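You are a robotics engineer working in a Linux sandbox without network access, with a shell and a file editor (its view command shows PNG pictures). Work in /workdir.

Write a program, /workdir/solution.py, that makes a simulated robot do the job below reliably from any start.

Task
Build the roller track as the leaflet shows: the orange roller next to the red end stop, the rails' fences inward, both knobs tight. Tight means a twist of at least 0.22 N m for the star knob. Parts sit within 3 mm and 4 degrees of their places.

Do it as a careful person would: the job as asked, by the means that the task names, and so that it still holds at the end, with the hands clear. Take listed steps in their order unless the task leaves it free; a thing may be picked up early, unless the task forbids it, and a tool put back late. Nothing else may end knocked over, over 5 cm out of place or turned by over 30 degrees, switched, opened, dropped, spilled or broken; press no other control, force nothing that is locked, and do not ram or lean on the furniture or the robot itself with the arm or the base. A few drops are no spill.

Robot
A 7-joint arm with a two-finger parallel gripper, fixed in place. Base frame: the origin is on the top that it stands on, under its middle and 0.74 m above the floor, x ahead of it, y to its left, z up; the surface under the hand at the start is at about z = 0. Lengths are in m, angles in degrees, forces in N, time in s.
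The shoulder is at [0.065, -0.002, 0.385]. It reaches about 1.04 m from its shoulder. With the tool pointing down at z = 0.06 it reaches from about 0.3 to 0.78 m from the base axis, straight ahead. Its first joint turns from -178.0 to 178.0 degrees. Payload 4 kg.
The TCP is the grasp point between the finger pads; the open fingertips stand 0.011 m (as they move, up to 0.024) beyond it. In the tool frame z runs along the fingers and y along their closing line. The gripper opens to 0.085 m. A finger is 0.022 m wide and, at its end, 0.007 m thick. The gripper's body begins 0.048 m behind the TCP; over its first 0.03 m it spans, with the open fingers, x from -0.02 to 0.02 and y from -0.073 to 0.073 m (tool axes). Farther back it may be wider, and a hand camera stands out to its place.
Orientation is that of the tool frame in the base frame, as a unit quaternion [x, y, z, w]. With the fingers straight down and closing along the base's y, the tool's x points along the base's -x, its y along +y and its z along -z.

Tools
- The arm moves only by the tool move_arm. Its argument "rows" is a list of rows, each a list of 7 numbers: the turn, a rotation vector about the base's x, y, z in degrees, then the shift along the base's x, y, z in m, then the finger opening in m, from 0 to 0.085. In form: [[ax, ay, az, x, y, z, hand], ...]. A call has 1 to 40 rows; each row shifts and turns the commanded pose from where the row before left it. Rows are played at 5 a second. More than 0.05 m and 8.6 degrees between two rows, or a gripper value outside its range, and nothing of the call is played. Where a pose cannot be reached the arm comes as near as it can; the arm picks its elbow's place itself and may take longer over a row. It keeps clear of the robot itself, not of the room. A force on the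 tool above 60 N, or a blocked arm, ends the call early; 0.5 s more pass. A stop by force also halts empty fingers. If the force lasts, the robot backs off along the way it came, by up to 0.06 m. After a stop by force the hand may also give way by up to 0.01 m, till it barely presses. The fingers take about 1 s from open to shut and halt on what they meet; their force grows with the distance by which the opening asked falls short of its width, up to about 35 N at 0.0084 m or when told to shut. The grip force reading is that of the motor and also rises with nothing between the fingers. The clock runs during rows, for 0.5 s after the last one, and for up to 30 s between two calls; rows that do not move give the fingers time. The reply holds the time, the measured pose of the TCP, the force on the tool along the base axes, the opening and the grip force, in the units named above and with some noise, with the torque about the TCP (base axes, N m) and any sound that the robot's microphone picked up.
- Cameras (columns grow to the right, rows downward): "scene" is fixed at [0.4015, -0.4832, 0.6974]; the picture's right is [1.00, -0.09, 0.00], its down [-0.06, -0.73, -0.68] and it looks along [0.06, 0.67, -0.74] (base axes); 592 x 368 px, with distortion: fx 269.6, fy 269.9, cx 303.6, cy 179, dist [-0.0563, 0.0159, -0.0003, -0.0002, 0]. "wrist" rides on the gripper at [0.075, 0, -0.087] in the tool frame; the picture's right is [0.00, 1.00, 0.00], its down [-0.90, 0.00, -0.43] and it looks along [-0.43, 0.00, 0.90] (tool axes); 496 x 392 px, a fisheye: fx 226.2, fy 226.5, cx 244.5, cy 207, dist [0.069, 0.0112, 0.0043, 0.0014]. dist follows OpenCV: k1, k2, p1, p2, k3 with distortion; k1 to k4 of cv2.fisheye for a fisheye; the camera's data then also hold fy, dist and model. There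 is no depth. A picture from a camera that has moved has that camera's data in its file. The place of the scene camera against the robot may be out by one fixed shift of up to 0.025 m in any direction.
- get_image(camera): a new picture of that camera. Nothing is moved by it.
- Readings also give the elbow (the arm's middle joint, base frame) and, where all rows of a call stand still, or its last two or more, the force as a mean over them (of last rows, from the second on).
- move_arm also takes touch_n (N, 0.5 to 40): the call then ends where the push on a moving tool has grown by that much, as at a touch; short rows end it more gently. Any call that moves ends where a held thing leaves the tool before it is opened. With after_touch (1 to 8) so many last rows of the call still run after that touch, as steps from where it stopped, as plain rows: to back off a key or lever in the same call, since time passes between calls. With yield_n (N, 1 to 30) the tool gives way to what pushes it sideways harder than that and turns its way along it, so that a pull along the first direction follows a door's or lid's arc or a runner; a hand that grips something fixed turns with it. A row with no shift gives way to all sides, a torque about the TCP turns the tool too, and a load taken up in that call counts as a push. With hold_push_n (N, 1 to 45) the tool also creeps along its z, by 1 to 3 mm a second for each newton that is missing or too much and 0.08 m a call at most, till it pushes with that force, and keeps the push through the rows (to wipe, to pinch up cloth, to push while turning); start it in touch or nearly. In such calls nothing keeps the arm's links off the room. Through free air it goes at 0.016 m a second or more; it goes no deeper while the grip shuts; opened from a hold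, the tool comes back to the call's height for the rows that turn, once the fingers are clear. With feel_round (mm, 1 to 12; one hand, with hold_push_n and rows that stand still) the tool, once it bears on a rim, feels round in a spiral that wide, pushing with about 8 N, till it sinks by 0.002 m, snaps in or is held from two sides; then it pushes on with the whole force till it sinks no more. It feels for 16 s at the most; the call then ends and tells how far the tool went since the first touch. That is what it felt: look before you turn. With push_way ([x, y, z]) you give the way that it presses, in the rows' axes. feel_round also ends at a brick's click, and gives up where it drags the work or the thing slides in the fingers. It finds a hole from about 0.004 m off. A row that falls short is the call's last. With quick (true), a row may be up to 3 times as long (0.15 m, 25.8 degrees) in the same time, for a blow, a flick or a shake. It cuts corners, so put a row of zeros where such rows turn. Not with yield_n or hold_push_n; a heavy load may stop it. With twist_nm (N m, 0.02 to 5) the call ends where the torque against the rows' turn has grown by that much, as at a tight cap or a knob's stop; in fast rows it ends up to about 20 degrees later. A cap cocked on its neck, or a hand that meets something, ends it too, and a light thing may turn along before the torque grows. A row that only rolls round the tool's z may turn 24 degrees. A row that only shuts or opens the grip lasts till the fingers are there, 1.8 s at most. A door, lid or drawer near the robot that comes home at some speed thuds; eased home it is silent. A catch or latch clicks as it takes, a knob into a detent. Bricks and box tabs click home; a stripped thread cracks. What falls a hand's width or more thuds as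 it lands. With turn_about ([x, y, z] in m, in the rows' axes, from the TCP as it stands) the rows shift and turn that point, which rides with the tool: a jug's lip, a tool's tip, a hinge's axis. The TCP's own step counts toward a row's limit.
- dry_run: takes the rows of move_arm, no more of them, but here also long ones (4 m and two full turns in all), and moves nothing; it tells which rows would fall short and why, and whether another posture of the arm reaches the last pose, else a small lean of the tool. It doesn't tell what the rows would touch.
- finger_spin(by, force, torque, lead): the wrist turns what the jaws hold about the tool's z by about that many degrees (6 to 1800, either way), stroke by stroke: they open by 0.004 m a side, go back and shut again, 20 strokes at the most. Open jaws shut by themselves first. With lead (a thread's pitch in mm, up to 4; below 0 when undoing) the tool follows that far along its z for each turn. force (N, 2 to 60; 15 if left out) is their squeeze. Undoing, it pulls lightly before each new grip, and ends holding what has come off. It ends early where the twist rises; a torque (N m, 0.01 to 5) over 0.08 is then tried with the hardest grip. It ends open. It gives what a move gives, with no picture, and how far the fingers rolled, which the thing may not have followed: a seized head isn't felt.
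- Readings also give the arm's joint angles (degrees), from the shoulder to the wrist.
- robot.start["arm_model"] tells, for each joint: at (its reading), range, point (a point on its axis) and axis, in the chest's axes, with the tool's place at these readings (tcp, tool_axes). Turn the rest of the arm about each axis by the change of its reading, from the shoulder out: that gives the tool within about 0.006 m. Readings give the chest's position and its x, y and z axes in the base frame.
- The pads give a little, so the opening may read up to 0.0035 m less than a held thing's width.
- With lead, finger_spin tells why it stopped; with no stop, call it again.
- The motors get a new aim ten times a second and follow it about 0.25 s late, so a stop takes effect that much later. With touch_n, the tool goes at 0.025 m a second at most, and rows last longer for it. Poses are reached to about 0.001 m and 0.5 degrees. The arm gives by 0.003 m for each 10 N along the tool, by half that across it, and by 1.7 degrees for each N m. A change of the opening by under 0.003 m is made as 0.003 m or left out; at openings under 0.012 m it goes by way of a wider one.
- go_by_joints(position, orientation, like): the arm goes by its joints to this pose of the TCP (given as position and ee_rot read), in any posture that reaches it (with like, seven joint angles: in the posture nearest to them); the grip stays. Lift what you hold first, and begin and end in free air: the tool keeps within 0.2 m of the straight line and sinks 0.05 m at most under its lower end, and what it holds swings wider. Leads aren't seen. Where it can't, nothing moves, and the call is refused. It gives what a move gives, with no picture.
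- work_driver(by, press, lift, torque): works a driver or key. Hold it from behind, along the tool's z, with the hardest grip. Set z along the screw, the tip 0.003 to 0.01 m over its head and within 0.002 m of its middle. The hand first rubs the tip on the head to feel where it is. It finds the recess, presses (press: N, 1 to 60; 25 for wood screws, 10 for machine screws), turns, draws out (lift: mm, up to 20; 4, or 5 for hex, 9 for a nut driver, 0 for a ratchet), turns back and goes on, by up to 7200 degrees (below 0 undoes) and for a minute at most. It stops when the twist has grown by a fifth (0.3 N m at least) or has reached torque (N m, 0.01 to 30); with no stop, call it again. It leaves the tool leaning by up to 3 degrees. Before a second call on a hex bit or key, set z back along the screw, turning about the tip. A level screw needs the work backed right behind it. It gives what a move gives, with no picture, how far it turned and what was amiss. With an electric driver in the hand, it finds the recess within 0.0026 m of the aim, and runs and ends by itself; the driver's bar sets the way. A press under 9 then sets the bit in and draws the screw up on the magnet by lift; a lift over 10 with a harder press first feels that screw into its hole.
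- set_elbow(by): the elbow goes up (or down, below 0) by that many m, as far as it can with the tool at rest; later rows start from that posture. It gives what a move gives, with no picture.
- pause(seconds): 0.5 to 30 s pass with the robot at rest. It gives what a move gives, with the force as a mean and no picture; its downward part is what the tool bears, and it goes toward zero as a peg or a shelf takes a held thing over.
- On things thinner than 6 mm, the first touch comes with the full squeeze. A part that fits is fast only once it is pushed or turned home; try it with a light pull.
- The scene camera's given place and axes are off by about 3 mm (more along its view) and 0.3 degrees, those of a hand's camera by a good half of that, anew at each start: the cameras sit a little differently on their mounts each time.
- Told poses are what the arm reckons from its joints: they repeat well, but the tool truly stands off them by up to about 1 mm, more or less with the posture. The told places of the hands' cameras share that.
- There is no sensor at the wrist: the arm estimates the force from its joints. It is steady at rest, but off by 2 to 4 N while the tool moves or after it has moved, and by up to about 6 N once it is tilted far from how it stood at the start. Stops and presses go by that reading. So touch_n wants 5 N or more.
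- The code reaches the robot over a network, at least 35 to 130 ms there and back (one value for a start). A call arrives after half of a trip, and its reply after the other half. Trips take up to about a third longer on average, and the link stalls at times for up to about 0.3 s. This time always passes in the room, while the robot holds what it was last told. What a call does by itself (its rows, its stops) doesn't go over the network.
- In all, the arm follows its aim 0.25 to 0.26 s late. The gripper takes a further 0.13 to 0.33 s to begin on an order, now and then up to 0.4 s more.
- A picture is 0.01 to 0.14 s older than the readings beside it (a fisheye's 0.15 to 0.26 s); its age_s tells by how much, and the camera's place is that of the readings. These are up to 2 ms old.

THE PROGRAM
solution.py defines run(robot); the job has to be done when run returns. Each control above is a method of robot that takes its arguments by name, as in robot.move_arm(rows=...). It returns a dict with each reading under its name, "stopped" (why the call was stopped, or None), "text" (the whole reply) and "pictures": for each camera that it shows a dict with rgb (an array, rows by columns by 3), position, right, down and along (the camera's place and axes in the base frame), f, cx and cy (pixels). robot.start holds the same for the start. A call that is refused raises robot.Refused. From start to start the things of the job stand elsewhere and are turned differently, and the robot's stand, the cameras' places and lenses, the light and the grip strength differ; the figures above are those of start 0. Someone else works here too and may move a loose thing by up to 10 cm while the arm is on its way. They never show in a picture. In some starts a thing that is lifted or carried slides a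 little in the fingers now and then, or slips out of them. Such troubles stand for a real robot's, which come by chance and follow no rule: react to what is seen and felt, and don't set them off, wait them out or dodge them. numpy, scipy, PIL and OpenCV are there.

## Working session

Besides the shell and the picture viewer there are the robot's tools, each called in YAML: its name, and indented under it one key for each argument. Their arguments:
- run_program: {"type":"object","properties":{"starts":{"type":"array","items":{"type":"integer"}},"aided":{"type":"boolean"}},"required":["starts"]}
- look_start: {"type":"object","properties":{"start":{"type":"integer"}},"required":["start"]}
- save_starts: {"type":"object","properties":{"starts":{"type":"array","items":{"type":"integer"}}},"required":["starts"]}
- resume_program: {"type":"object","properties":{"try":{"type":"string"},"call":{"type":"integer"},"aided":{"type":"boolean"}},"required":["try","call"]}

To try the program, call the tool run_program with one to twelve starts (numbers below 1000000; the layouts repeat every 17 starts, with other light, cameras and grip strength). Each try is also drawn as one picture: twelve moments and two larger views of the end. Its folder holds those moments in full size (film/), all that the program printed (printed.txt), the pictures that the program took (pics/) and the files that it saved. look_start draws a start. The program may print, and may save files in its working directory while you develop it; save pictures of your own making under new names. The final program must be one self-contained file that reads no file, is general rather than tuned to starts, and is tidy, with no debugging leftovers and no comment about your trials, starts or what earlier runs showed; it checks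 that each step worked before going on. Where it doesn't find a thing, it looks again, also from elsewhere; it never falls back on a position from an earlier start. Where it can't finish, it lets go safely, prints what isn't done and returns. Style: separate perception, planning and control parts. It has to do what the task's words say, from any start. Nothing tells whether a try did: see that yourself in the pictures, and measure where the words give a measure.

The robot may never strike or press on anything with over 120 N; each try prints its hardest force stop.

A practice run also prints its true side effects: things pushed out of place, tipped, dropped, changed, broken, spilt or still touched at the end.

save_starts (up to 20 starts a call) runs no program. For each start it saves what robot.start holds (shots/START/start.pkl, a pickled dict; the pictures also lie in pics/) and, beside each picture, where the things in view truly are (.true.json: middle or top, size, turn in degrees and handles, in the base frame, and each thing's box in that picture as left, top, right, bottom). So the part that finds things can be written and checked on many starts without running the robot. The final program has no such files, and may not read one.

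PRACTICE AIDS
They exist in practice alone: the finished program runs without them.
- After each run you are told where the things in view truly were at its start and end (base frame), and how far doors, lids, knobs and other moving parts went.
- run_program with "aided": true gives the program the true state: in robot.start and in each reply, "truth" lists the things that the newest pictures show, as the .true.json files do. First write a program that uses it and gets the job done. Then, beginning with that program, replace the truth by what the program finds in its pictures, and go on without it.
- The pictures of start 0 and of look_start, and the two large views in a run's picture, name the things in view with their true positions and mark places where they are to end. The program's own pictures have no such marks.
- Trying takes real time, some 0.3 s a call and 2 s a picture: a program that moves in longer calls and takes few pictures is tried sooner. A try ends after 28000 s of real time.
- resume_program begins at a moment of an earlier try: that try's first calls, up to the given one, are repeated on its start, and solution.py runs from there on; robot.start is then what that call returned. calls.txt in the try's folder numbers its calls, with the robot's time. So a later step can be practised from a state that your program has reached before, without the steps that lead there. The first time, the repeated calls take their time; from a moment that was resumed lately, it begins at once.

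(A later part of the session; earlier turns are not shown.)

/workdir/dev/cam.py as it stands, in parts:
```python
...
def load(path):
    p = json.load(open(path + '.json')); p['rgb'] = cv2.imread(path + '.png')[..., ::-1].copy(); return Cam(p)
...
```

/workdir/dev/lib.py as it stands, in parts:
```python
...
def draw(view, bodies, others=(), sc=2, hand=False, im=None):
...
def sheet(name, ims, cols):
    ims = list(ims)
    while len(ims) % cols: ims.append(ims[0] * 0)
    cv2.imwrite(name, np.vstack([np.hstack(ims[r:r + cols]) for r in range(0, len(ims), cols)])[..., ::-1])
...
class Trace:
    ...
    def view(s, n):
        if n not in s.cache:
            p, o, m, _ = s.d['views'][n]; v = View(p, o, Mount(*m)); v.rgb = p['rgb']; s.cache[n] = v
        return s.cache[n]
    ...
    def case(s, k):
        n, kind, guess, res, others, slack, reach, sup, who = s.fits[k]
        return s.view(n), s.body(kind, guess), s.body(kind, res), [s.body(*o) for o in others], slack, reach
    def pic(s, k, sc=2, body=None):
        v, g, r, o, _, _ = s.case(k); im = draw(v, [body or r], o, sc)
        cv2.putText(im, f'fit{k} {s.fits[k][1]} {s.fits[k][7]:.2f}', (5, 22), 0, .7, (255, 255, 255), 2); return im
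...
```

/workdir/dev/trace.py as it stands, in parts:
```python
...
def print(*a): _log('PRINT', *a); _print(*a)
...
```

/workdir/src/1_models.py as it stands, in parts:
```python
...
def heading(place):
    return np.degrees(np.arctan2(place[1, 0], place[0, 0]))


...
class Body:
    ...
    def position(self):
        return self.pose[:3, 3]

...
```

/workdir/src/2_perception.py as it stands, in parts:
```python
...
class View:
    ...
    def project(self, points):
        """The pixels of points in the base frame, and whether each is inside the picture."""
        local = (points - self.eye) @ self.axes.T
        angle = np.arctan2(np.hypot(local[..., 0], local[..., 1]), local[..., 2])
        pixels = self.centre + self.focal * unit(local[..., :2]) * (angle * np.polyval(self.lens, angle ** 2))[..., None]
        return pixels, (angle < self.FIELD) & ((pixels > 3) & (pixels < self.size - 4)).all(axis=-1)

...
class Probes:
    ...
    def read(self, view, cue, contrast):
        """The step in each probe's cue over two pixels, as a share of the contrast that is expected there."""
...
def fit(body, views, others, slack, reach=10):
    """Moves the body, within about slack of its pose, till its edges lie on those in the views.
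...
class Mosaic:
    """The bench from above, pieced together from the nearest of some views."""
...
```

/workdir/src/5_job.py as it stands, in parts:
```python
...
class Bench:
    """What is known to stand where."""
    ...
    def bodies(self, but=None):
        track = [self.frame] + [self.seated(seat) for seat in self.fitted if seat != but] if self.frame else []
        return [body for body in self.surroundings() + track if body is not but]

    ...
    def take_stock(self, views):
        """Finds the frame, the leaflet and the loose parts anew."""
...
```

run_program:
  starts: [0,1,2,3,4,5,6,7,8,9,10,15]
  aided: true

```text
start 0: the program ran to its end; ended at 328 s after 171 calls; force stops 0; side effects: none; picture: runs/018_start0/film.png
truly, at the start (base frame, m): steel roller middle [0.33, 0.637, 0.019], turned -90.0 degrees; steel roller middle [0.33, 0.413, 0.019], turned -90.0 degrees; steel roller middle [0.33, 0.525, 0.019], turned -90.0 degrees; steel roller middle [0.33, 0.469, 0.019], turned -90.0 degrees; brake roller middle [0.33, 0.581, 0.019], turned -90.0 degrees; guide rail middle [0.282, -0.014, 0.013], turned -3.0 degrees; guide rail middle [0.39, -0.123, 0.013], turned 0.0 degrees; star knob middle [0.414, -0.284, 0.02], turned 42.0 degrees; star knob middle [0.331, -0.224, 0.02], turned -117.0 degrees; track frame middle [0.33, 0.2, 0.039], turned -90.0 degrees
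truly, at the end (base frame, m): steel roller middle [0.33, 0.208, 0.038], turned -90.0 degrees; steel roller middle [0.331, 0.32, 0.038], turned -90.0 degrees; steel roller middle [0.33, 0.152, 0.038], turned -90.0 degrees; steel roller middle [0.33, 0.264, 0.038], turned -90.0 degrees; brake roller middle [0.33, 0.096, 0.038], turned -90.0 degrees; guide rail middle [0.282, -0.014, 0.013], turned -3.0 degrees; guide rail middle [0.39, 0.011, 0.028], turned 19.0 degrees; star knob middle [0.414, -0.284, 0.02], turned 42.0 degrees; star knob middle [0.331, -0.224, 0.02], turned -117.0 degrees
Setback: the rail slipped out of the fingers
STRAY rail after 1
Setback: stop
Not done: right rail not fitted, left rail not fitted, right knob not fitted, left knob not fitted

start 1: the simulator could not run this start; take another

start 2: the simulator could not run this start; take another

start 3: the simulator could not run this start; take another

start 4: the program ran to its end; ended at 504 s after 257 calls; force stops 0; side effects: none; picture: runs/018_start4/film.png
truly, at the start (base frame, m): steel roller middle [0.33, 0.737, 0.019], turned -90.0 degrees; steel roller middle [0.33, 0.513, 0.019], turned -90.0 degrees; steel roller middle [0.33, 0.625, 0.019], turned -90.0 degrees; steel roller middle [0.33, 0.569, 0.019], turned -90.0 degrees; brake roller middle [0.33, 0.681, 0.019], turned -90.0 degrees; guide rail middle [0.329, 0.087, 0.013], turned -8.0 degrees; guide rail middle [0.354, -0.044, 0.013], turned 15.0 degrees; star knob middle [0.151, -0.095, 0.02], turned -124.0 degrees; star knob middle [0.283, -0.14, 0.02], turned -111.0 degrees; track frame middle [0.33, 0.3, 0.039], turned -90.0 degrees
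truly, at the end (base frame, m): steel roller middle [0.33, 0.252, 0.038], turned -90.0 degrees; steel roller middle [0.33, 0.42, 0.038], turned -90.0 degrees; steel roller middle [0.33, 0.307, 0.038], turned -90.0 degrees; steel roller middle [0.331, 0.364, 0.038], turned -90.0 degrees; brake roller middle [0.33, 0.196, 0.038], turned -90.0 degrees; guide rail middle [0.429, 0.3, 0.059], turned -90.0 degrees; guide rail middle [0.231, 0.301, 0.059], turned 90.0 degrees; star knob middle [0.151, -0.095, 0.02], turned -124.0 degrees; star knob middle [0.283, -0.14, 0.02], turned -111.0 degrees; track frame middle [0.33, 0.3, 0.039], turned -90.0 degrees
Setback: the knob is not where it was seen
Setback: the knob is not where it was seen
Setback: the knob is not where it was seen
Setback: the knob is not where it was seen
Setback: the knob is not where it was seen
Setback: the knob is not where it was seen
Not done: right knob not fitted, left knob not fitted

start 5: the simulator could not run this start; take another

start 6: the program ran to its end; ended at 454 s after 194 calls; force stops 0; side effects: none; picture: runs/018_start6/film.png
truly, at the start (base frame, m): steel roller middle [0.33, 0.337, 0.019], turned -90.0 degrees; steel roller middle [0.33, 0.113, 0.019], turned -90.0 degrees; steel roller middle [0.33, 0.225, 0.019], turned -90.0 degrees; steel roller middle [0.33, 0.169, 0.019], turned -90.0 degrees; brake roller middle [0.33, 0.281, 0.019], turned -90.0 degrees; guide rail middle [0.357, -0.313, 0.013], turned 9.0 degrees; guide rail middle [0.314, -0.392, 0.013], turned 0.0 degrees; star knob middle [0.215, -0.563, 0.02], turned -128.0 degrees; star knob middle [0.359, -0.48, 0.02], turned -173.0 degrees; leaflet middle [0.645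, -0.202, 0.133], turned -86.0 degrees; track frame middle [0.33, -0.1, 0.039], turned -90.0 degrees
truly, at the end (base frame, m): steel roller middle [0.33, -0.093, 0.038], turned -90.0 degrees; steel roller middle [0.33, 0.02, 0.038], turned -90.0 degrees; steel roller middle [0.33, -0.149, 0.038], turned -90.0 degrees; steel roller middle [0.331, -0.036, 0.038], turned -90.0 degrees; brake roller middle [0.33, -0.204, 0.038], turned -90.0 degrees; guide rail middle [0.358, -0.318, 0.013], turned 7.0 degrees; guide rail middle [0.322, -0.31, 0.016], turned 9.0 degrees; star knob middle [0.215, -0.563, 0.02], turned -128.0 degrees; star knob middle [0.359, -0.48, 0.02], turned -173.0 degrees
Setback: the rail is not where it was seen
Setback: the rail slipped out of the fingers
STRAY rail after 1
Setback: stop
Not done: right rail not fitted, left rail not fitted, right knob not fitted, left knob not fitted

start 7: the simulator could not run this start; take another

start 8: the simulator could not run this start; take another

start 9: the program ran to its end; ended at 279 s after 171 calls; force stops 0; side effects: none; picture: runs/018_start9/film.png
truly, at the start (base frame, m): steel roller middle [0.33, 0.587, 0.019], turned -90.0 degrees; steel roller middle [0.33, 0.363, 0.019], turned -90.0 degrees; steel roller middle [0.33, 0.475, 0.019], turned -90.0 degrees; steel roller middle [0.33, 0.419, 0.019], turned -90.0 degrees; brake roller middle [0.33, 0.531, 0.019], turned -90.0 degrees; guide rail middle [0.299, -0.07, 0.013], turned 10.0 degrees; guide rail middle [0.393, -0.187, 0.013], turned -14.0 degrees; star knob middle [0.153, -0.342, 0.02], turned 101.0 degrees; star knob middle [0.36, -0.35, 0.02], turned 175.0 degrees
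truly, at the end (base frame, m): steel roller middle [0.331, 0.157, 0.038], turned -90.0 degrees; steel roller middle [0.33, 0.269, 0.038], turned -90.0 degrees; steel roller middle [0.331, 0.101, 0.038], turned -90.0 degrees; steel roller middle [0.33, 0.213, 0.038], turned -90.0 degrees; brake roller middle [0.33, 0.046, 0.038], turned -90.0 degrees; guide rail middle [0.291, 0.119, 0.077], turned 80.0 degrees; guide rail middle [0.393, -0.187, 0.013], turned -14.0 degrees; star knob middle [0.153, -0.342, 0.02], turned 101.0 degrees; star knob middle [0.36, -0.35, 0.02], turned 175.0 degrees
Setback: the rail slipped out of the fingers
STRAY rail after 1
Setback: stop
Not done: right rail not fitted, left rail not fitted, right knob not fitted, left knob not fitted

start 10: the program crashed; ended at 318 s after 166 calls; force stops 0; side effects: none; picture: runs/018_start10/film.png
truly, at the start (base frame, m): steel roller middle [0.33, 0.637, 0.019], turned -90.0 degrees; steel roller middle [0.33, 0.413, 0.019], turned -90.0 degrees; steel roller middle [0.33, 0.525, 0.019], turned -90.0 degrees; steel roller middle [0.33, 0.469, 0.019], turned -90.0 degrees; brake roller middle [0.33, 0.581, 0.019], turned -90.0 degrees; guide rail middle [0.276, -0.036, 0.013], turned -1.0 degrees; guide rail middle [0.349, -0.099, 0.013], turned -2.0 degrees; star knob middle [0.282, -0.17, 0.02], turned -129.0 degrees; star knob middle [0.525, -0.213, 0.02], turned -48.0 degrees; track frame middle [0.33, 0.2, 0.039], turned -90.0 degrees
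truly, at the end (base frame, m): steel roller middle [0.33, 0.207, 0.038], turned -90.0 degrees; steel roller middle [0.331, 0.319, 0.038], turned -90.0 degrees; steel roller middle [0.33, 0.151, 0.038], turned -90.0 degrees; steel roller middle [0.33, 0.265, 0.038], turned -90.0 degrees; brake roller middle [0.33, 0.097, 0.038], turned -90.0 degrees; guide rail middle [0.276, 0.023, 0.013], turned -2.0 degrees; guide rail middle [0.388, -0.03, 0.013], turned 19.0 degrees; star knob middle [0.282, -0.173, 0.02], turned -132.0 degrees; star knob middle [0.525, -0.213, 0.02], turned -48.0 degrees; track frame middle [0.33, 0.2, 0.039], turned -90.0 degrees; leaflet middle [0.628, 0.257, 0.133], turned -96.0 degrees
Setback: the rail slipped out of the fingers
Not done: right rail not fitted, left rail not fitted, right knob not fitted, left knob not fitted
Traceback (most recent call last):
  File "solution.py", line 1617, in run
    try: _run(_Robot(robot))
         ~~~~^^^^^^^^^^^^^^^
  File "solution.py", line 1566, in run
    job.build()
    ~~~~~~~~~^^
  File "solution.py", line 1555, in build
    self.advance()
    ~~~~~~~~~~~~^^
  File "solution.py", line 1549, in advance
    self.fit_next(kind)
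    ~~~~~~~~~~~~~^^^^^^
  File "solution.py", line 1497, in fit_next
    place, seat = self.put(transfer), transfer.seat
                  ~~~~~~~~^^^^^^^^^^
  File "solution.py", line 1476, in put
    goal = self.aim(transfer)
  File "solution.py", line 1462, in aim
    arm.travel(with_room(lookout, arm.opening, arm.load, bench.bodies()), bench.bodies())
    ~~~~~~~~~~^^^^^^^^^^^^^^^^^^^^^^^^^^^^^^^^^^^^^^^^^^^^^^^^^^^^^^^^^^^^^^^^^^^^^^^^^^^
  File "solution.py", line 1635, in _tr
    for step in map(leg, [self.aim] + path[:-1], path):
                                      ~~~~^^^^^
TypeError: 'NoneType' object is not subscriptable

start 15: the program did not end by itself; ended at 303 s after 168 calls; force stops 0; side effects: none; picture: runs/018_start15/film.png
truly, at the start (base frame, m): steel roller middle [0.613, 0.146, 0.019], turned -135.0 degrees; steel roller middle [0.455, -0.012, 0.019], turned -135.0 degrees; steel roller middle [0.534, 0.067, 0.019], turned -135.0 degrees; steel roller middle [0.494, 0.028, 0.019], turned -135.0 degrees; brake roller middle [0.573, 0.107, 0.019], turned -135.0 degrees; guide rail middle [0.13, -0.305, 0.013], turned -43.0 degrees; guide rail middle [0.031, -0.32, 0.013], turned -55.0 degrees; star knob middle [-0.104, -0.353, 0.02], turned 168.0 degrees; star knob middle [0.095, -0.617, 0.02], turned -117.0 degrees; leaflet middle [0.453, -0.462, 0.133], turned -134.0 degrees; track frame middle [0.304, -0.163, 0.039], turned -135.0 degrees
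truly, at the end (base frame, m): steel roller middle [0.311, -0.157, 0.038], turned -135.0 degrees; steel roller middle [0.389, -0.078, 0.038], turned -135.0 degrees; steel roller middle [0.27, -0.197, 0.038], turned -135.0 degrees; steel roller middle [0.349, -0.118, 0.038], turned -135.0 degrees; brake roller middle [0.231, -0.236, 0.038], turned -135.0 degrees; guide rail middle [0.13, -0.305, 0.013], turned -43.0 degrees; guide rail middle [0.226, -0.206, 0.081], turned 14.0 degrees; star knob middle [-0.104, -0.353, 0.02], turned 168.0 degrees; star knob middle [0.095, -0.617, 0.02], turned -117.0 degrees
Setback: the rail slipped out of the fingers
```

```bash
cd /workdir; free -m; df -h /workdir /tmp | cat; du -sh runs; ls runs/018_start15 runs/018_start1 2>&1 | head -30; tail -5 runs/018_start15/calls.txt | cut -c1-200; grep -n "confirm.refit knob\|PRINT\|stock" runs/018_start4/trace.txt | cut -c1-260 | head -30
```

```text
               total        used        free      shared  buff/cache   available
Mem:            3984         364        3466          13         379        3620
Swap:              0           0           0
Filesystem      Size  Used Avail Use% Mounted on
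/dev/vda        252G  3.7G   78G   5% /
/dev/vda        252G  3.7G   78G   5% /
2.2G	runs
runs/018_start1:
pics
printed.txt
solution.py

runs/018_start15:
calls.txt
film
film.png
pics
printed.txt
solution.py
164 297.3 s pause
165 297.4 s get_image
166 301.8 s move_arm
167 303.0 s pause
168 303.1 s get_image
11:    stock 16.5s [('leaflet', 0.537, 0.346, 0.002, -15), ('orange roller', 0.33, 0.682, 0.018, 0), ('rail', 0.353, -0.039, 0.0, 15), ('rail', 0.328, 0.093, -0.0, -8), ('knob', 0.284, -0.138, -0.0, 9), ('knob', 0.152, -0.093, 0.0, -4), ('steel roller', 0.329,
171:    fit74 v38 confirm.refit knob s0.71 n103 moved [-1.23 -1.5   0.04  0.    0.   -0.94] at [150.7 -94.1   0.1] -4.8
174:    fit75 v39 confirm.refit knob s0.65 n102 moved [-0.04 -0.53  0.27  0.    0.01  0.19] at [150.6 -94.7   0.3] -4.6
175:PRINT Setback: the knob is not where it was seen
187:    stock 8.0s [('leaflet', 0.537, 0.347, 0.002, -15), ('knob', 0.284, -0.137, -0.0, 9), ('knob', 0.152, -0.093, -0.0, 53), ('frame', 0.329, 0.302, 0.0, -90), ('steel roller', 0.329, 0.422, 0.038, 0), ('steel roller', 0.329, 0.366, 0.038, 0), ('steel rolle
190:    fit87 v45 confirm.refit knob s0.72 n106 moved [-2.04 -0.37  0.01  0.01 -0.    2.29] at [150.7 -94.4  -0. ] 55.0
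193:    fit88 v46 confirm.refit knob s0.60 n102 moved [-0.2  -0.08  0.08  0.01 -0.    0.41] at [150.6 -94.6   0. ] 55.4
194:PRINT Setback: the knob is not where it was seen
206:    stock 13.3s [('leaflet', 0.537, 0.346, 0.002, -15), ('knob', 0.284, -0.138, -0.0, 9), ('knob', 0.152, -0.093, 0.0, 53), ('frame', 0.329, 0.302, 0.001, -90), ('steel roller', 0.329, 0.422, 0.039, 0), ('steel roller', 0.329, 0.366, 0.039, 0), ('steel rol
209:    fit100 v52 confirm.refit knob s0.70 n105 moved [-1.59  0.36  0.01  0.   -0.    2.65] at [150.8 -94.1   0.1] 55.3
210:PRINT Setback: the knob is not where it was seen
222:    stock 9.3s [('leaflet', 0.537, 0.347, 0.002, -15), ('knob', 0.284, -0.137, -0.0, 7), ('knob', 0.152, -0.093, -0.0, 53), ('frame', 0.329, 0.302, 0.001, -90), ('steel roller', 0.33, 0.422, 0.039, 0), ('steel roller', 0.329, 0.366, 0.039, 0), ('steel roll
225:    fit112 v58 confirm.refit knob s0.65 n106 moved [-1.76 -0.11  0.06  0.    0.    2.63] at [150.6 -94.   -0. ] 55.6
226:PRINT Setback: the knob is not where it was seen
238:    stock 10.7s [('leaflet', 0.536, 0.346, 0.002, -15), ('knob', 0.284, -0.137, -0.0, 9), ('knob', 0.152, -0.093, -0.0, 54), ('frame', 0.329, 0.302, 0.001, -90), ('steel roller', 0.329, 0.422, 0.039, 0), ('steel roller', 0.329, 0.366, 0.039, 0), ('steel ro
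241:    fit124 v64 confirm.refit knob s0.68 n104 moved [-1.95  0.42  0.07  0.01  0.    1.67] at [150.6 -93.9   0. ] 55.5
242:PRINT Setback: the knob is not where it was seen
254:    stock 20.2s [('leaflet', 0.537, 0.346, 0.002, -15), ('knob', 0.285, -0.137, -0.0, 10), ('knob', 0.152, -0.093, 0.0, 53), ('frame', 0.329, 0.302, 0.001, -90), ('steel roller', 0.33, 0.422, 0.039, 0), ('steel roller', 0.329, 0.366, 0.039, 0), ('steel rol
257:    fit136 v70 confirm.refit knob s0.67 n106 moved [-2.13 -0.11  0.01  0.01  0.    2.33] at [151.  -94.4   0.1] 55.1
258:PRINT Setback: the knob is not where it was seen
261:PRINT Not done: right knob not fitted, left knob not fitted
```

```bash
cd /workdir && cat runs/018_start1/printed.txt | tail; ls runs/018_start1/pics | head; python3 - <<'E'
exec(open('dev/lib.py').read())
t=Trace('018_start4'); ims=[]
for k in (74,88):
    v,g,r,o,_,_=t.case(k); uv=v.project(r.position[None]+[0,0,.02])[0][0]; x,y=np.clip(uv.astype(int)-60,0,None)
    ims.append(cv2.resize(v.rgb,None,fx=5,fy=5,interpolation=cv2.INTER_CUBIC)[y*5:y*5+600,x*5:x*5+600]); ims.append(draw(v,[r],o,5)[y*5:y*5+600,x*5:x*5+600])
sheet('m1.png',ims,2)
E
```

```text
Setback: the knob slipped out of the fingers
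000_scene.json
000_scene.png
000_wrist.json
000_wrist.png
004_wrist.json
004_wrist.png
007_wrist.json
007_wrist.png
011_wrist.json
011_wrist.png
```

View /workdir/m1.png

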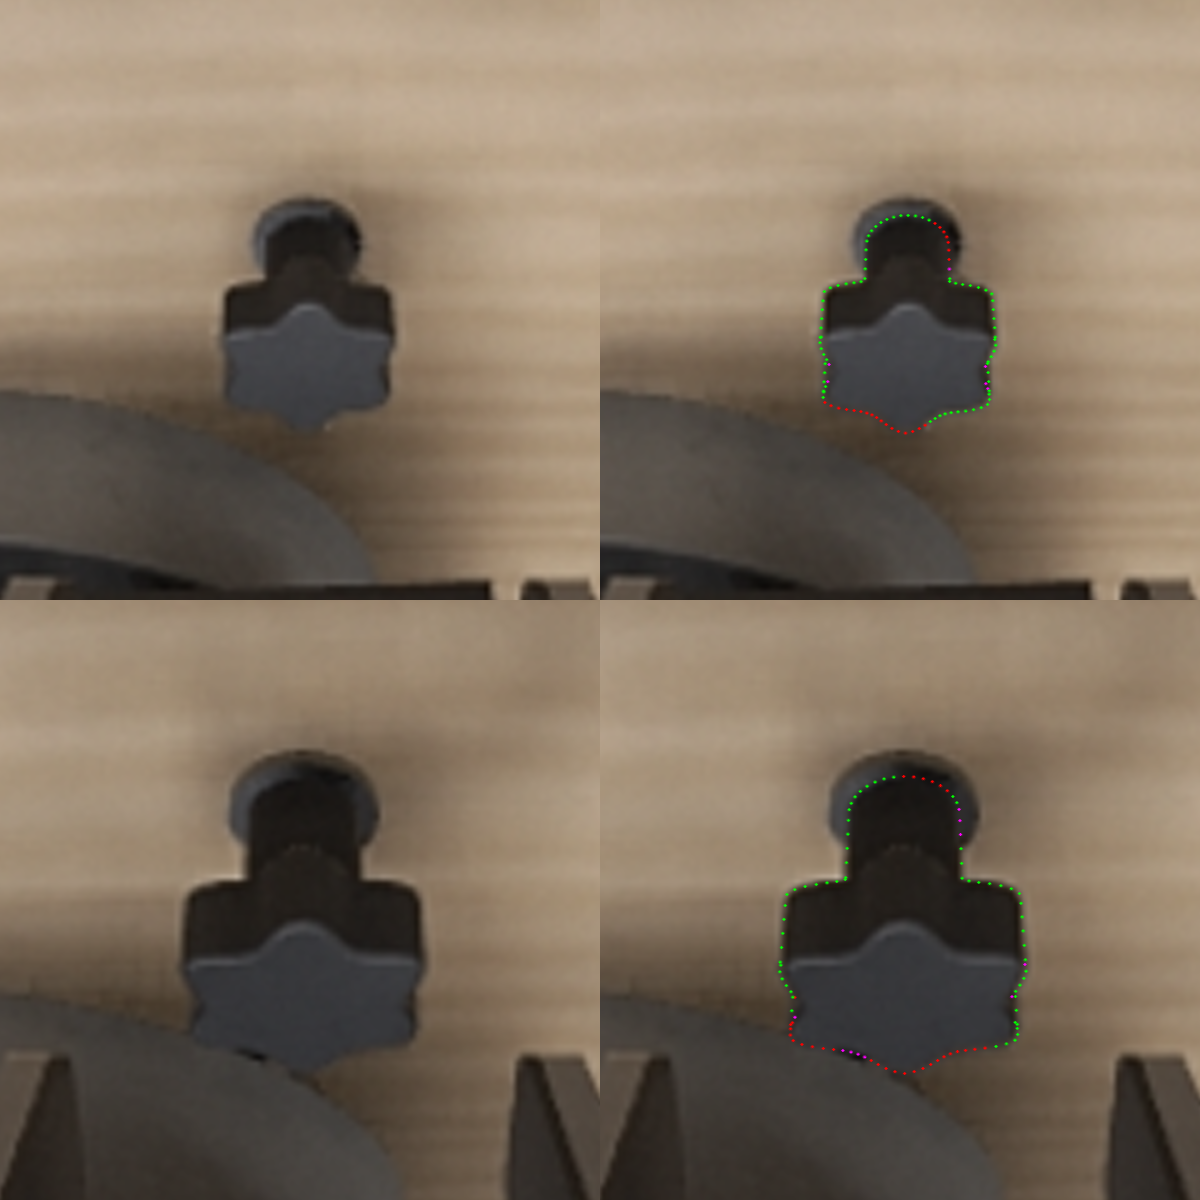

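```bash
cd /workdir && dmesg 2>&1 | tail -20; for i in 1 2 3 5 7 8 15; do echo "$i: $(ls runs/018_start$i/pics | tail -1) $(cat runs/018_start$i/printed.txt | tr '\n' '|') $(stat -c %y runs/018_start$i/solution.py | cut -c12-19) $(stat -c %y runs/018_start$i/pics/$(ls runs/018_start$i/pics | tail -1) | cut -c12-19)"; done; for i in 0 4 6 9 10; do echo "$i $(stat -c %y runs/018_start$i/solution.py | cut -c12-19) $(stat -c %y runs/018_start$i/trace.txt | cut -c12-19) $(tail -1 runs/018_start$i/trace.txt)"; done
```

```text
bash: line 146: dmesg: command not found
1: 209_wrist.png Setback: the knob slipped out of the fingers| 11:51:09 00:00:00
2: 223_wrist.png Setback: the knob slipped out of the fingers| 11:50:43 00:00:00
3: 226_wrist.png Setback: the knob slipped out of the fingers| 11:50:44 00:00:00
5: 199_wrist.png Setback: the rail slipped out of the fingers| 11:50:44 00:00:00
7: 207_wrist.png Setback: the knob slipped out of the fingers| 11:51:33 00:00:00
8: 186_wrist.png Setback: the rail slipped out of the fingers|Setback: the rail is not where it was seen| 11:51:33 00:00:00
15: 197_wrist.png Setback: the rail slipped out of the fingers| 11:50:43 00:00:00
0 11:51:31 12:08:56 real time 1040.9776675701141 cpu 120.797733366
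4 11:51:07 12:11:47 real time 1238.8037445545197 cpu 140.881215187
6 11:51:10 12:10:58 real time 1186.2029628753662 cpu 145.133310676
9 11:51:33 12:08:33 real time 1014.5678379535675 cpu 124.561065195
10 11:51:09 12:08:35 real time 1043.6618015766144 cpu 91.526824928
```

```bash
cd /workdir && cat > dev/mem.py <<'E'
exec(open('dev/lib.py').read())
import resource
def rss(): return resource.getrusage(resource.RUSAGE_SELF).ru_maxrss//1024
print('base',rss())
t=Trace('018_start0'); n=len(t.d['views']); print('trace',rss(),n)
V=[t.view(i) for i in range(n-15,n)]; print('views',rss(),V[0].colours.dtype)
t0=time.time(); m=Mosaic(V); print('mosaic',rss(),m.shape,time.time()-t0)
b=Bench(); b.take_stock(V); print('stock',rss(),time.time()-t0,[(x.kind,x.position.round(3).tolist()) for x in b.bodies()])
E
python3 dev/mem.py
```

```text
base 82
trace 107 62
views 213 float64
mosaic 531 [728 826] 2.3907175064086914
stock 1063 47.790496587753296 [('stand', [0.0, 0.0, 0.0]), ('leaflet', [0.542, 0.238, 0.002]), ('rail', [0.388, 0.016, 0.0]), ('knob', [0.414, -0.284, 0.0]), ('knob', [0.332, -0.224, 0.0]), ('frame', [0.332, 0.2, 0.0])]
```

```bash
cd /workdir && ls runs/018_start2/pics | tail -22 | tr '\n' ' '; python3 - <<'E'
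import json,glob
for i in (1,2,3,7,5,8):
    f=sorted(glob.glob(f'/workdir/runs/018_start{i}/pics/*.json'))[-3:]; print(i,f)
print(open(f[-1]).read()[:1500])
E
```

```text
182_wrist.json 182_wrist.png 193_wrist.json 193_wrist.png 196_wrist.json 196_wrist.png 200_wrist.json 200_wrist.png 203_wrist.json 203_wrist.png 206_wrist.json 206_wrist.png 210_wrist.json 210_wrist.png 213_wrist.json 213_wrist.png 216_wrist.json 216_wrist.png 219_wrist.json 219_wrist.png 223_wrist.json 223_wrist.png 1 ['/workdir/runs/018_start1/pics/203_wrist.json', '/workdir/runs/018_start1/pics/206_wrist.json', '/workdir/runs/018_start1/pics/209_wrist.json']
2 ['/workdir/runs/018_start2/pics/216_wrist.json', '/workdir/runs/018_start2/pics/219_wrist.json', '/workdir/runs/018_start2/pics/223_wrist.json']
3 ['/workdir/runs/018_start3/pics/219_wrist.json', '/workdir/runs/018_start3/pics/222_wrist.json', '/workdir/runs/018_start3/pics/226_wrist.json']
7 ['/workdir/runs/018_start7/pics/201_wrist.json', '/workdir/runs/018_start7/pics/204_wrist.json', '/workdir/runs/018_start7/pics/207_wrist.json']
5 ['/workdir/runs/018_start5/pics/192_wrist.json', '/workdir/runs/018_start5/pics/196_wrist.json', '/workdir/runs/018_start5/pics/199_wrist.json']
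8 ['/workdir/runs/018_start8/pics/179_wrist.json', '/workdir/runs/018_start8/pics/182_wrist.json', '/workdir/runs/018_start8/pics/186_wrist.json']
{"position": [0.0978, -0.4293, 0.4226], "right": [-0.9961, -0.0884, 0.0019], "down": [-0.0863, 0.9779, 0.1904], "along": [-0.0187, 0.1895, -0.9817], "f": 226.2, "cx": 244.5, "cy": 207.0, "fy": 226.5, "dist": [0.069, 0.0112, 0.0043, 0.0014], "model": "fisheye", "age_s": 0.234}
```

```bash
cd /workdir && python3 - <<'E'
import glob,cv2,numpy as np,json
rows=[]
for i in (1,2,3,7):
    fs=sorted(glob.glob(f'/workdir/runs/018_start{i}/pics/*_wrist.png'))
    # first survey round after the drop
    J=[json.load(open(f[:-3]+'json')) for f in fs]; hi=[k for k,j in enumerate(J) if j['position'][2]>.38 and k>8]
    az=[np.degrees(np.arctan2(J[k]['position'][1],J[k]['position'][0]-.06)) for k in hi[:5]]; o=[hi[k] for k in np.argsort(az)[::-1]][1:4]
    rows.append(np.hstack([cv2.imread(fs[k]) for k in o]))
cv2.imwrite('m1.png',np.vstack(rows))
E
```

```text
(no output)
```

View /workdir/m1.png

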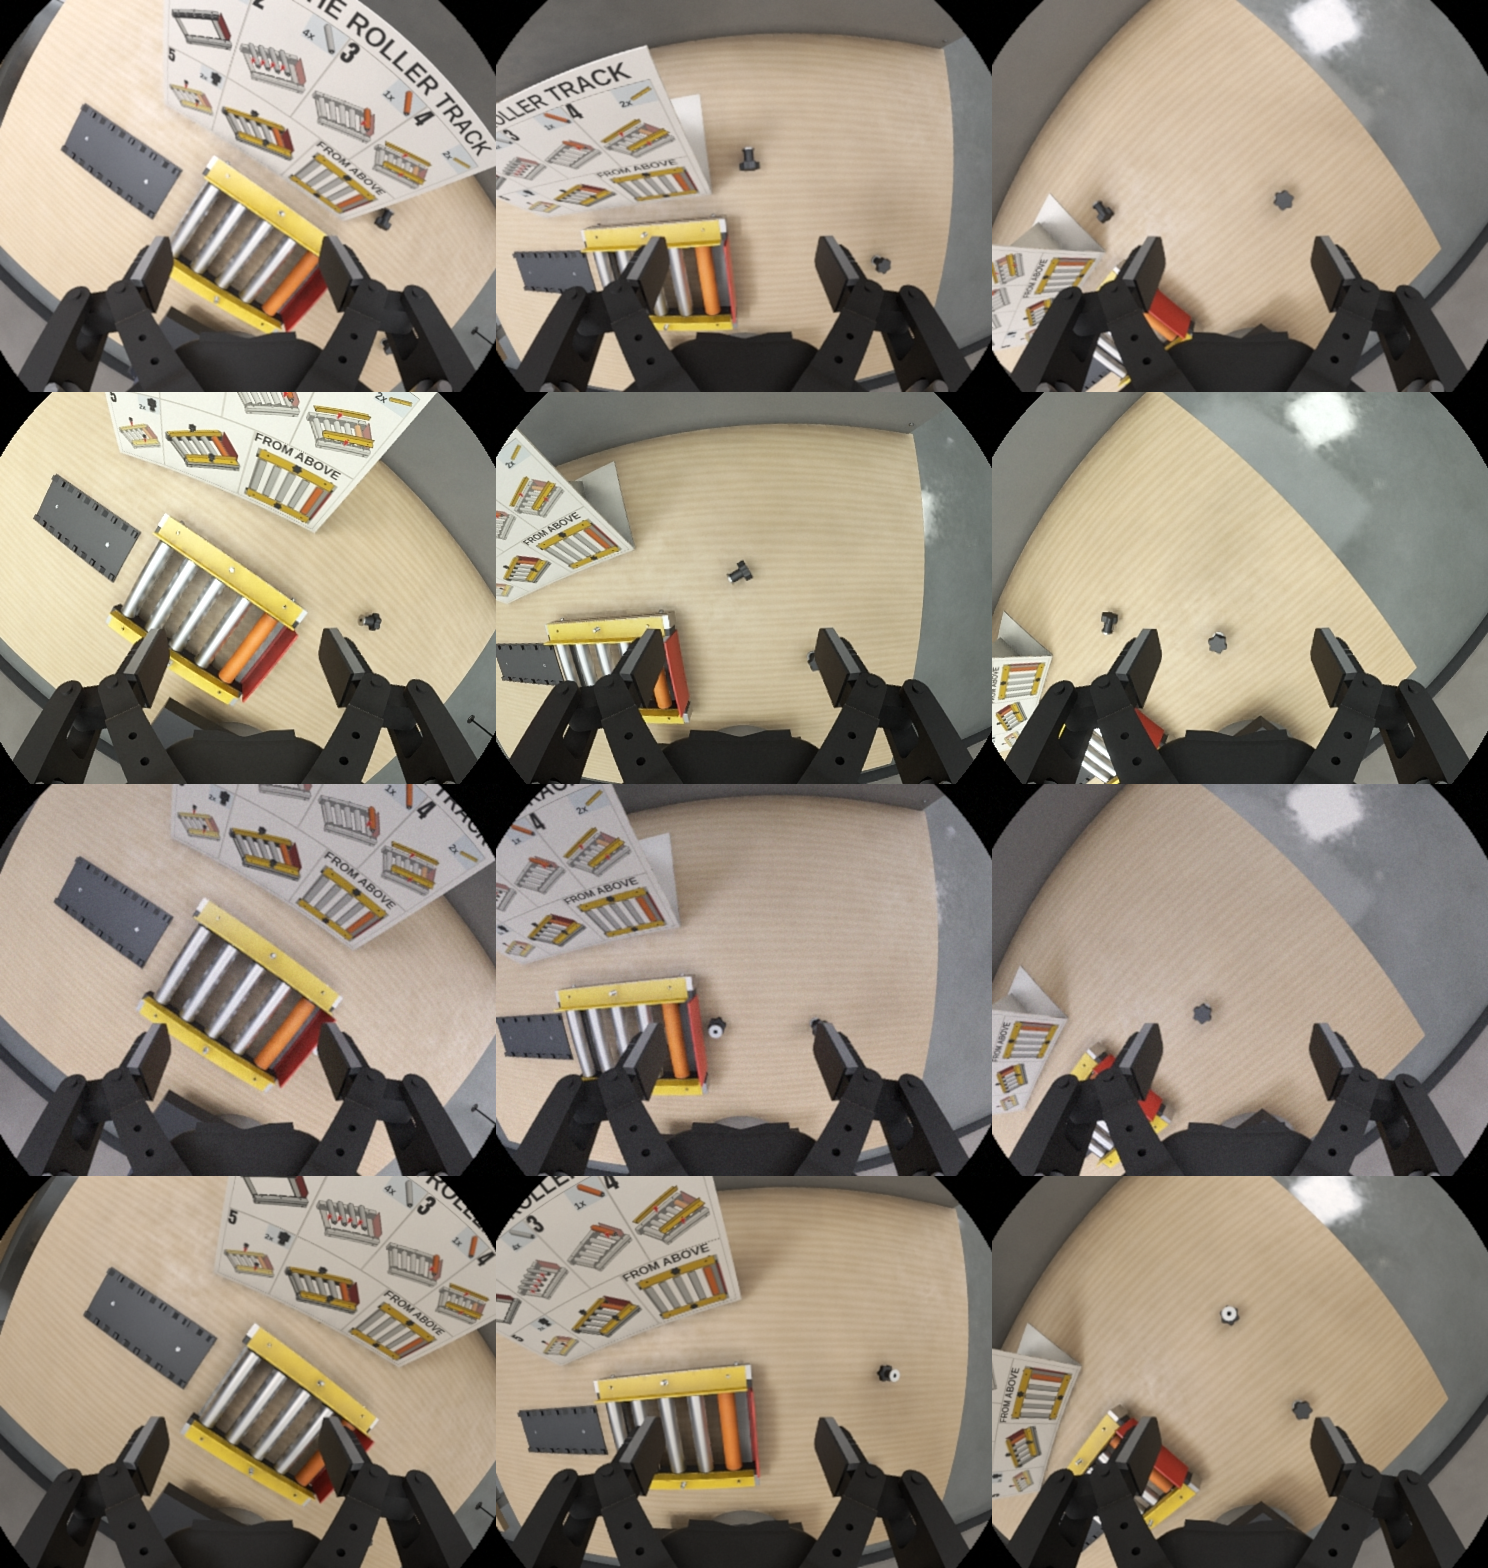

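```bash
cd /workdir && tail -32 runs/018_start10/trace.txt | head -12 | sed 's/ J \[[^]]*\]//' | cut -c1-420; grep -n "stock\|PRINT\|DROP\|refit rail" runs/018_start6/trace.txt | cut -c1-240
```

```text
#163 282.3 take.follow 4  [0.2777, 0.0064, 0.0811] y-1.0 p6.1 r-0.7 F [0.1, -2.4, -3.1] T [0.26, 0.2, -0.3] g 0.0029 24.8 miss [-0.4 -0.3  0.2 -0.3  0.1 -0.1]
#164 314.9 let_go.feel_to 2 ['touch_n'] [0.2781, 0.0059, 0.0423] y-1.0 p6.0 r-0.9 F [-1.2, -0.5, -2.5] T [0.03, -0.24, -0.01] g 0.0029 24.6 stopped in row 2: touch miss [ 0.4 -0.5  8.4 -0.1 -0.1  0. ]
#165 317.0 let_go.set_opening 1  [0.2779, 0.0025, 0.0418] y-1.6 p5.8 r-0.4 F [-1.1, -11.1, -1.3] T [0.61, -0.01, -0.24] g 0.0157 0.1 miss [-0.2 -3.4 -0.5  0.4 -0.1 -0.6]
#166 318.3 let_go 2  [0.2775, 0.0035, 0.1114] y-1.6 p5.8 r-0.2 F [-1.3, -2.1, -0.9] T [0.2, -0.1, -0.08] g 0.0168 0.1 miss [-0.4  1.  -0.4  0.2 -0.  -0. ]
PRINT Not done: right rail not fitted, left rail not fitted, right knob not fitted, left knob not fitted
Traceback (most recent call last):
  File "solution.py", line 1617, in run
    try: _run(_Robot(robot))
         ~~~~^^^^^^^^^^^^^^^
  File "solution.py", line 1566, in run
    job.build()
    ~~~~~~~~~^^
11:    stock 16.6s [('leaflet', 0.55, -0.207, -0.001, 4), ('orange roller', 0.331, 0.282, 0.022, 0), ('rail', 0.316, -0.387, -0.001, 0), ('rail', 0.358, -0.309, -0.0, 9), ('steel roller', 0.33, 0.17, 0.019, 1), ('steel roller', 0.33, 0.114,
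125:    fit79 v30 confirm.refit rail s0.87 n203 moved [-2.19 -0.83  0.43  0.03  0.01 -0.22] at [ 313.5 -387.8   -0.2] 0.2
128:    fit80 v31 confirm.refit rail s0.00 n165 moved [0. 0. 0. 0. 0. 0.] at [ 313.5 -387.8   -0.2] 0.2
129:PRINT Setback: the rail is not where it was seen
141:    stock 14.3s [('leaflet', 0.55, -0.207, -0.001, 4), ('rail', 0.253, -0.424, 0.0, 0), ('rail', 0.358, -0.309, -0.0, 9), ('knob', 0.217, -0.563, -0.0, -6), ('knob', 0.36, -0.479, -0.0, 7), ('frame', 0.331, -0.099, -0.001, -90), ('steel
145:    fit93 v37 confirm.refit rail s0.85 n203 moved [-1.75  0.16 -0.    0.02  0.03 -0.18] at [ 251.7 -423.9    0.3] -0.3
148:    fit94 v38 confirm.refit rail s0.93 n165 moved [-0.04  0.32 -0.55 -0.01  0.01  0.06] at [ 251.7 -423.6   -0.3] -0.3
152:DROP rail 11 of 12
155:PRINT Setback: the rail slipped out of the fingers
168:    stock 12.7s [('leaflet', 0.55, -0.207, -0.001, 4), ('knob', 0.217, -0.563, -0.0, 53), ('knob', 0.36, -0.479, -0.0, 7), ('frame', 0.331, -0.099, -0.0, -90), ('steel roller', 0.331, 0.021, 0.038, 0), ('steel roller', 0.331, -0.035, 0.
179:    stock 16.6s [('leaflet', 0.555, -0.789, 0.0, -90), ('knob', 0.36, -0.479, -0.0, 6), ('knob', 0.217, -0.563, -0.0, -7), ('frame', 0.331, -0.099, -0.0, -90), ('steel roller', 0.331, 0.021, 0.038, 0), ('steel roller', 0.331, -0.035, 0.
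190:    stock 28.9s [('leaflet', 0.529, -0.789, 0.0, -90), ('knob', 0.36, -0.479, -0.0, 6), ('knob', 0.217, -0.563, -0.0, -7), ('frame', 0.331, -0.099, -0.0, -90), ('steel roller', 0.331, 0.021, 0.038, 0), ('steel roller', 0.331, -0.035, 0.
191:PRINT STRAY rail after 1
192:PRINT Setback: stop
195:PRINT Not done: right rail not fitted, left rail not fitted, right knob not fitted, left knob not fitted
```

```bash
cd /workdir && python3 - <<'E'
exec(open('dev/lib.py').read())
t=Trace('018_start6'); ims=[]
for k,f in enumerate(t.fits):
    if f[1]=='leaflet':
        v,g,r,o,sl,re=t.case(k); q=fit(g,[v],o,sl,re); print(k,f[0],r.position.round(3),round(heading(r.pose)),round(f[7],2),q.seen)
        if f[7]>.6 and r.position[1]<-.7 and not ims: ims.append(t.pic(k,1.5))
k=[k for k,f in enumerate(t.fits) if f[1]=='leaflet' and f[7]>.6][-3]; ims.append(t.pic(k,1.5))
sheet('m1.png',ims,2)
E
```

```text
1 6 [ 0.18 -0.79  0.  ] -90 0.8 45
2 7 [ 0.55 -0.21 -0.  ] 4 1.0 86
82 34 [ 0.55 -0.21 -0.  ] 4 1.0 87
96 40 [ 0.19 -0.79  0.  ] -90 0.69 45
97 40 [ 0.15 -0.79  0.  ] -91 0.65 48
98 40 [ 0.3  -0.79  0.  ] -90 0.7 37
99 40 [ 0.21 -0.79  0.  ] -91 0.67 43
100 41 [ 0.55 -0.21 -0.  ] 4 1.0 86
114 52 [ 0.53 -0.79  0.  ] -90 0.63 46
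115 52 [ 0.41 -0.79 -0.  ] -91 0.59 49
116 52 [ 0.43 -0.79 -0.  ] -91 0.62 48
117 53 [ 0.35 -0.79  0.  ] -89 0.48 44
118 52 [ 0.56 -0.79  0.  ] -90 0.67 43
119 53 [ 0.32 -0.79  0.  ] -89 0.47 49
120 52 [ 0.47 -0.79 -0.  ] -91 0.56 48
121 52 [ 0.49 -0.79 -0.  ] -91 0.65 48
122 53 [ 0.27 -0.79  0.  ] -89 0.44 54
136 62 [ 0.53 -0.79  0.  ] -90 0.7 46
137 62 [ 0.4  -0.79 -0.  ] -91 0.61 49
138 63 [ 0.35 -0.79  0.  ] -89 0.47 45
139 62 [ 0.43 -0.79 -0.  ] -91 0.6 48
140 63 [ 0.32 -0.79  0.  ] -89 0.49 49
141 62 [ 0.46 -0.79  0.  ] -91 0.6 48
142 62 [ 0.5  -0.79  0.  ] -91 0.69 48
143 63 [ 0.26 -0.79  0.  ] -89 0.46 54
144 62 [ 0.56 -0.79  0.  ] -90 0.67 43
```

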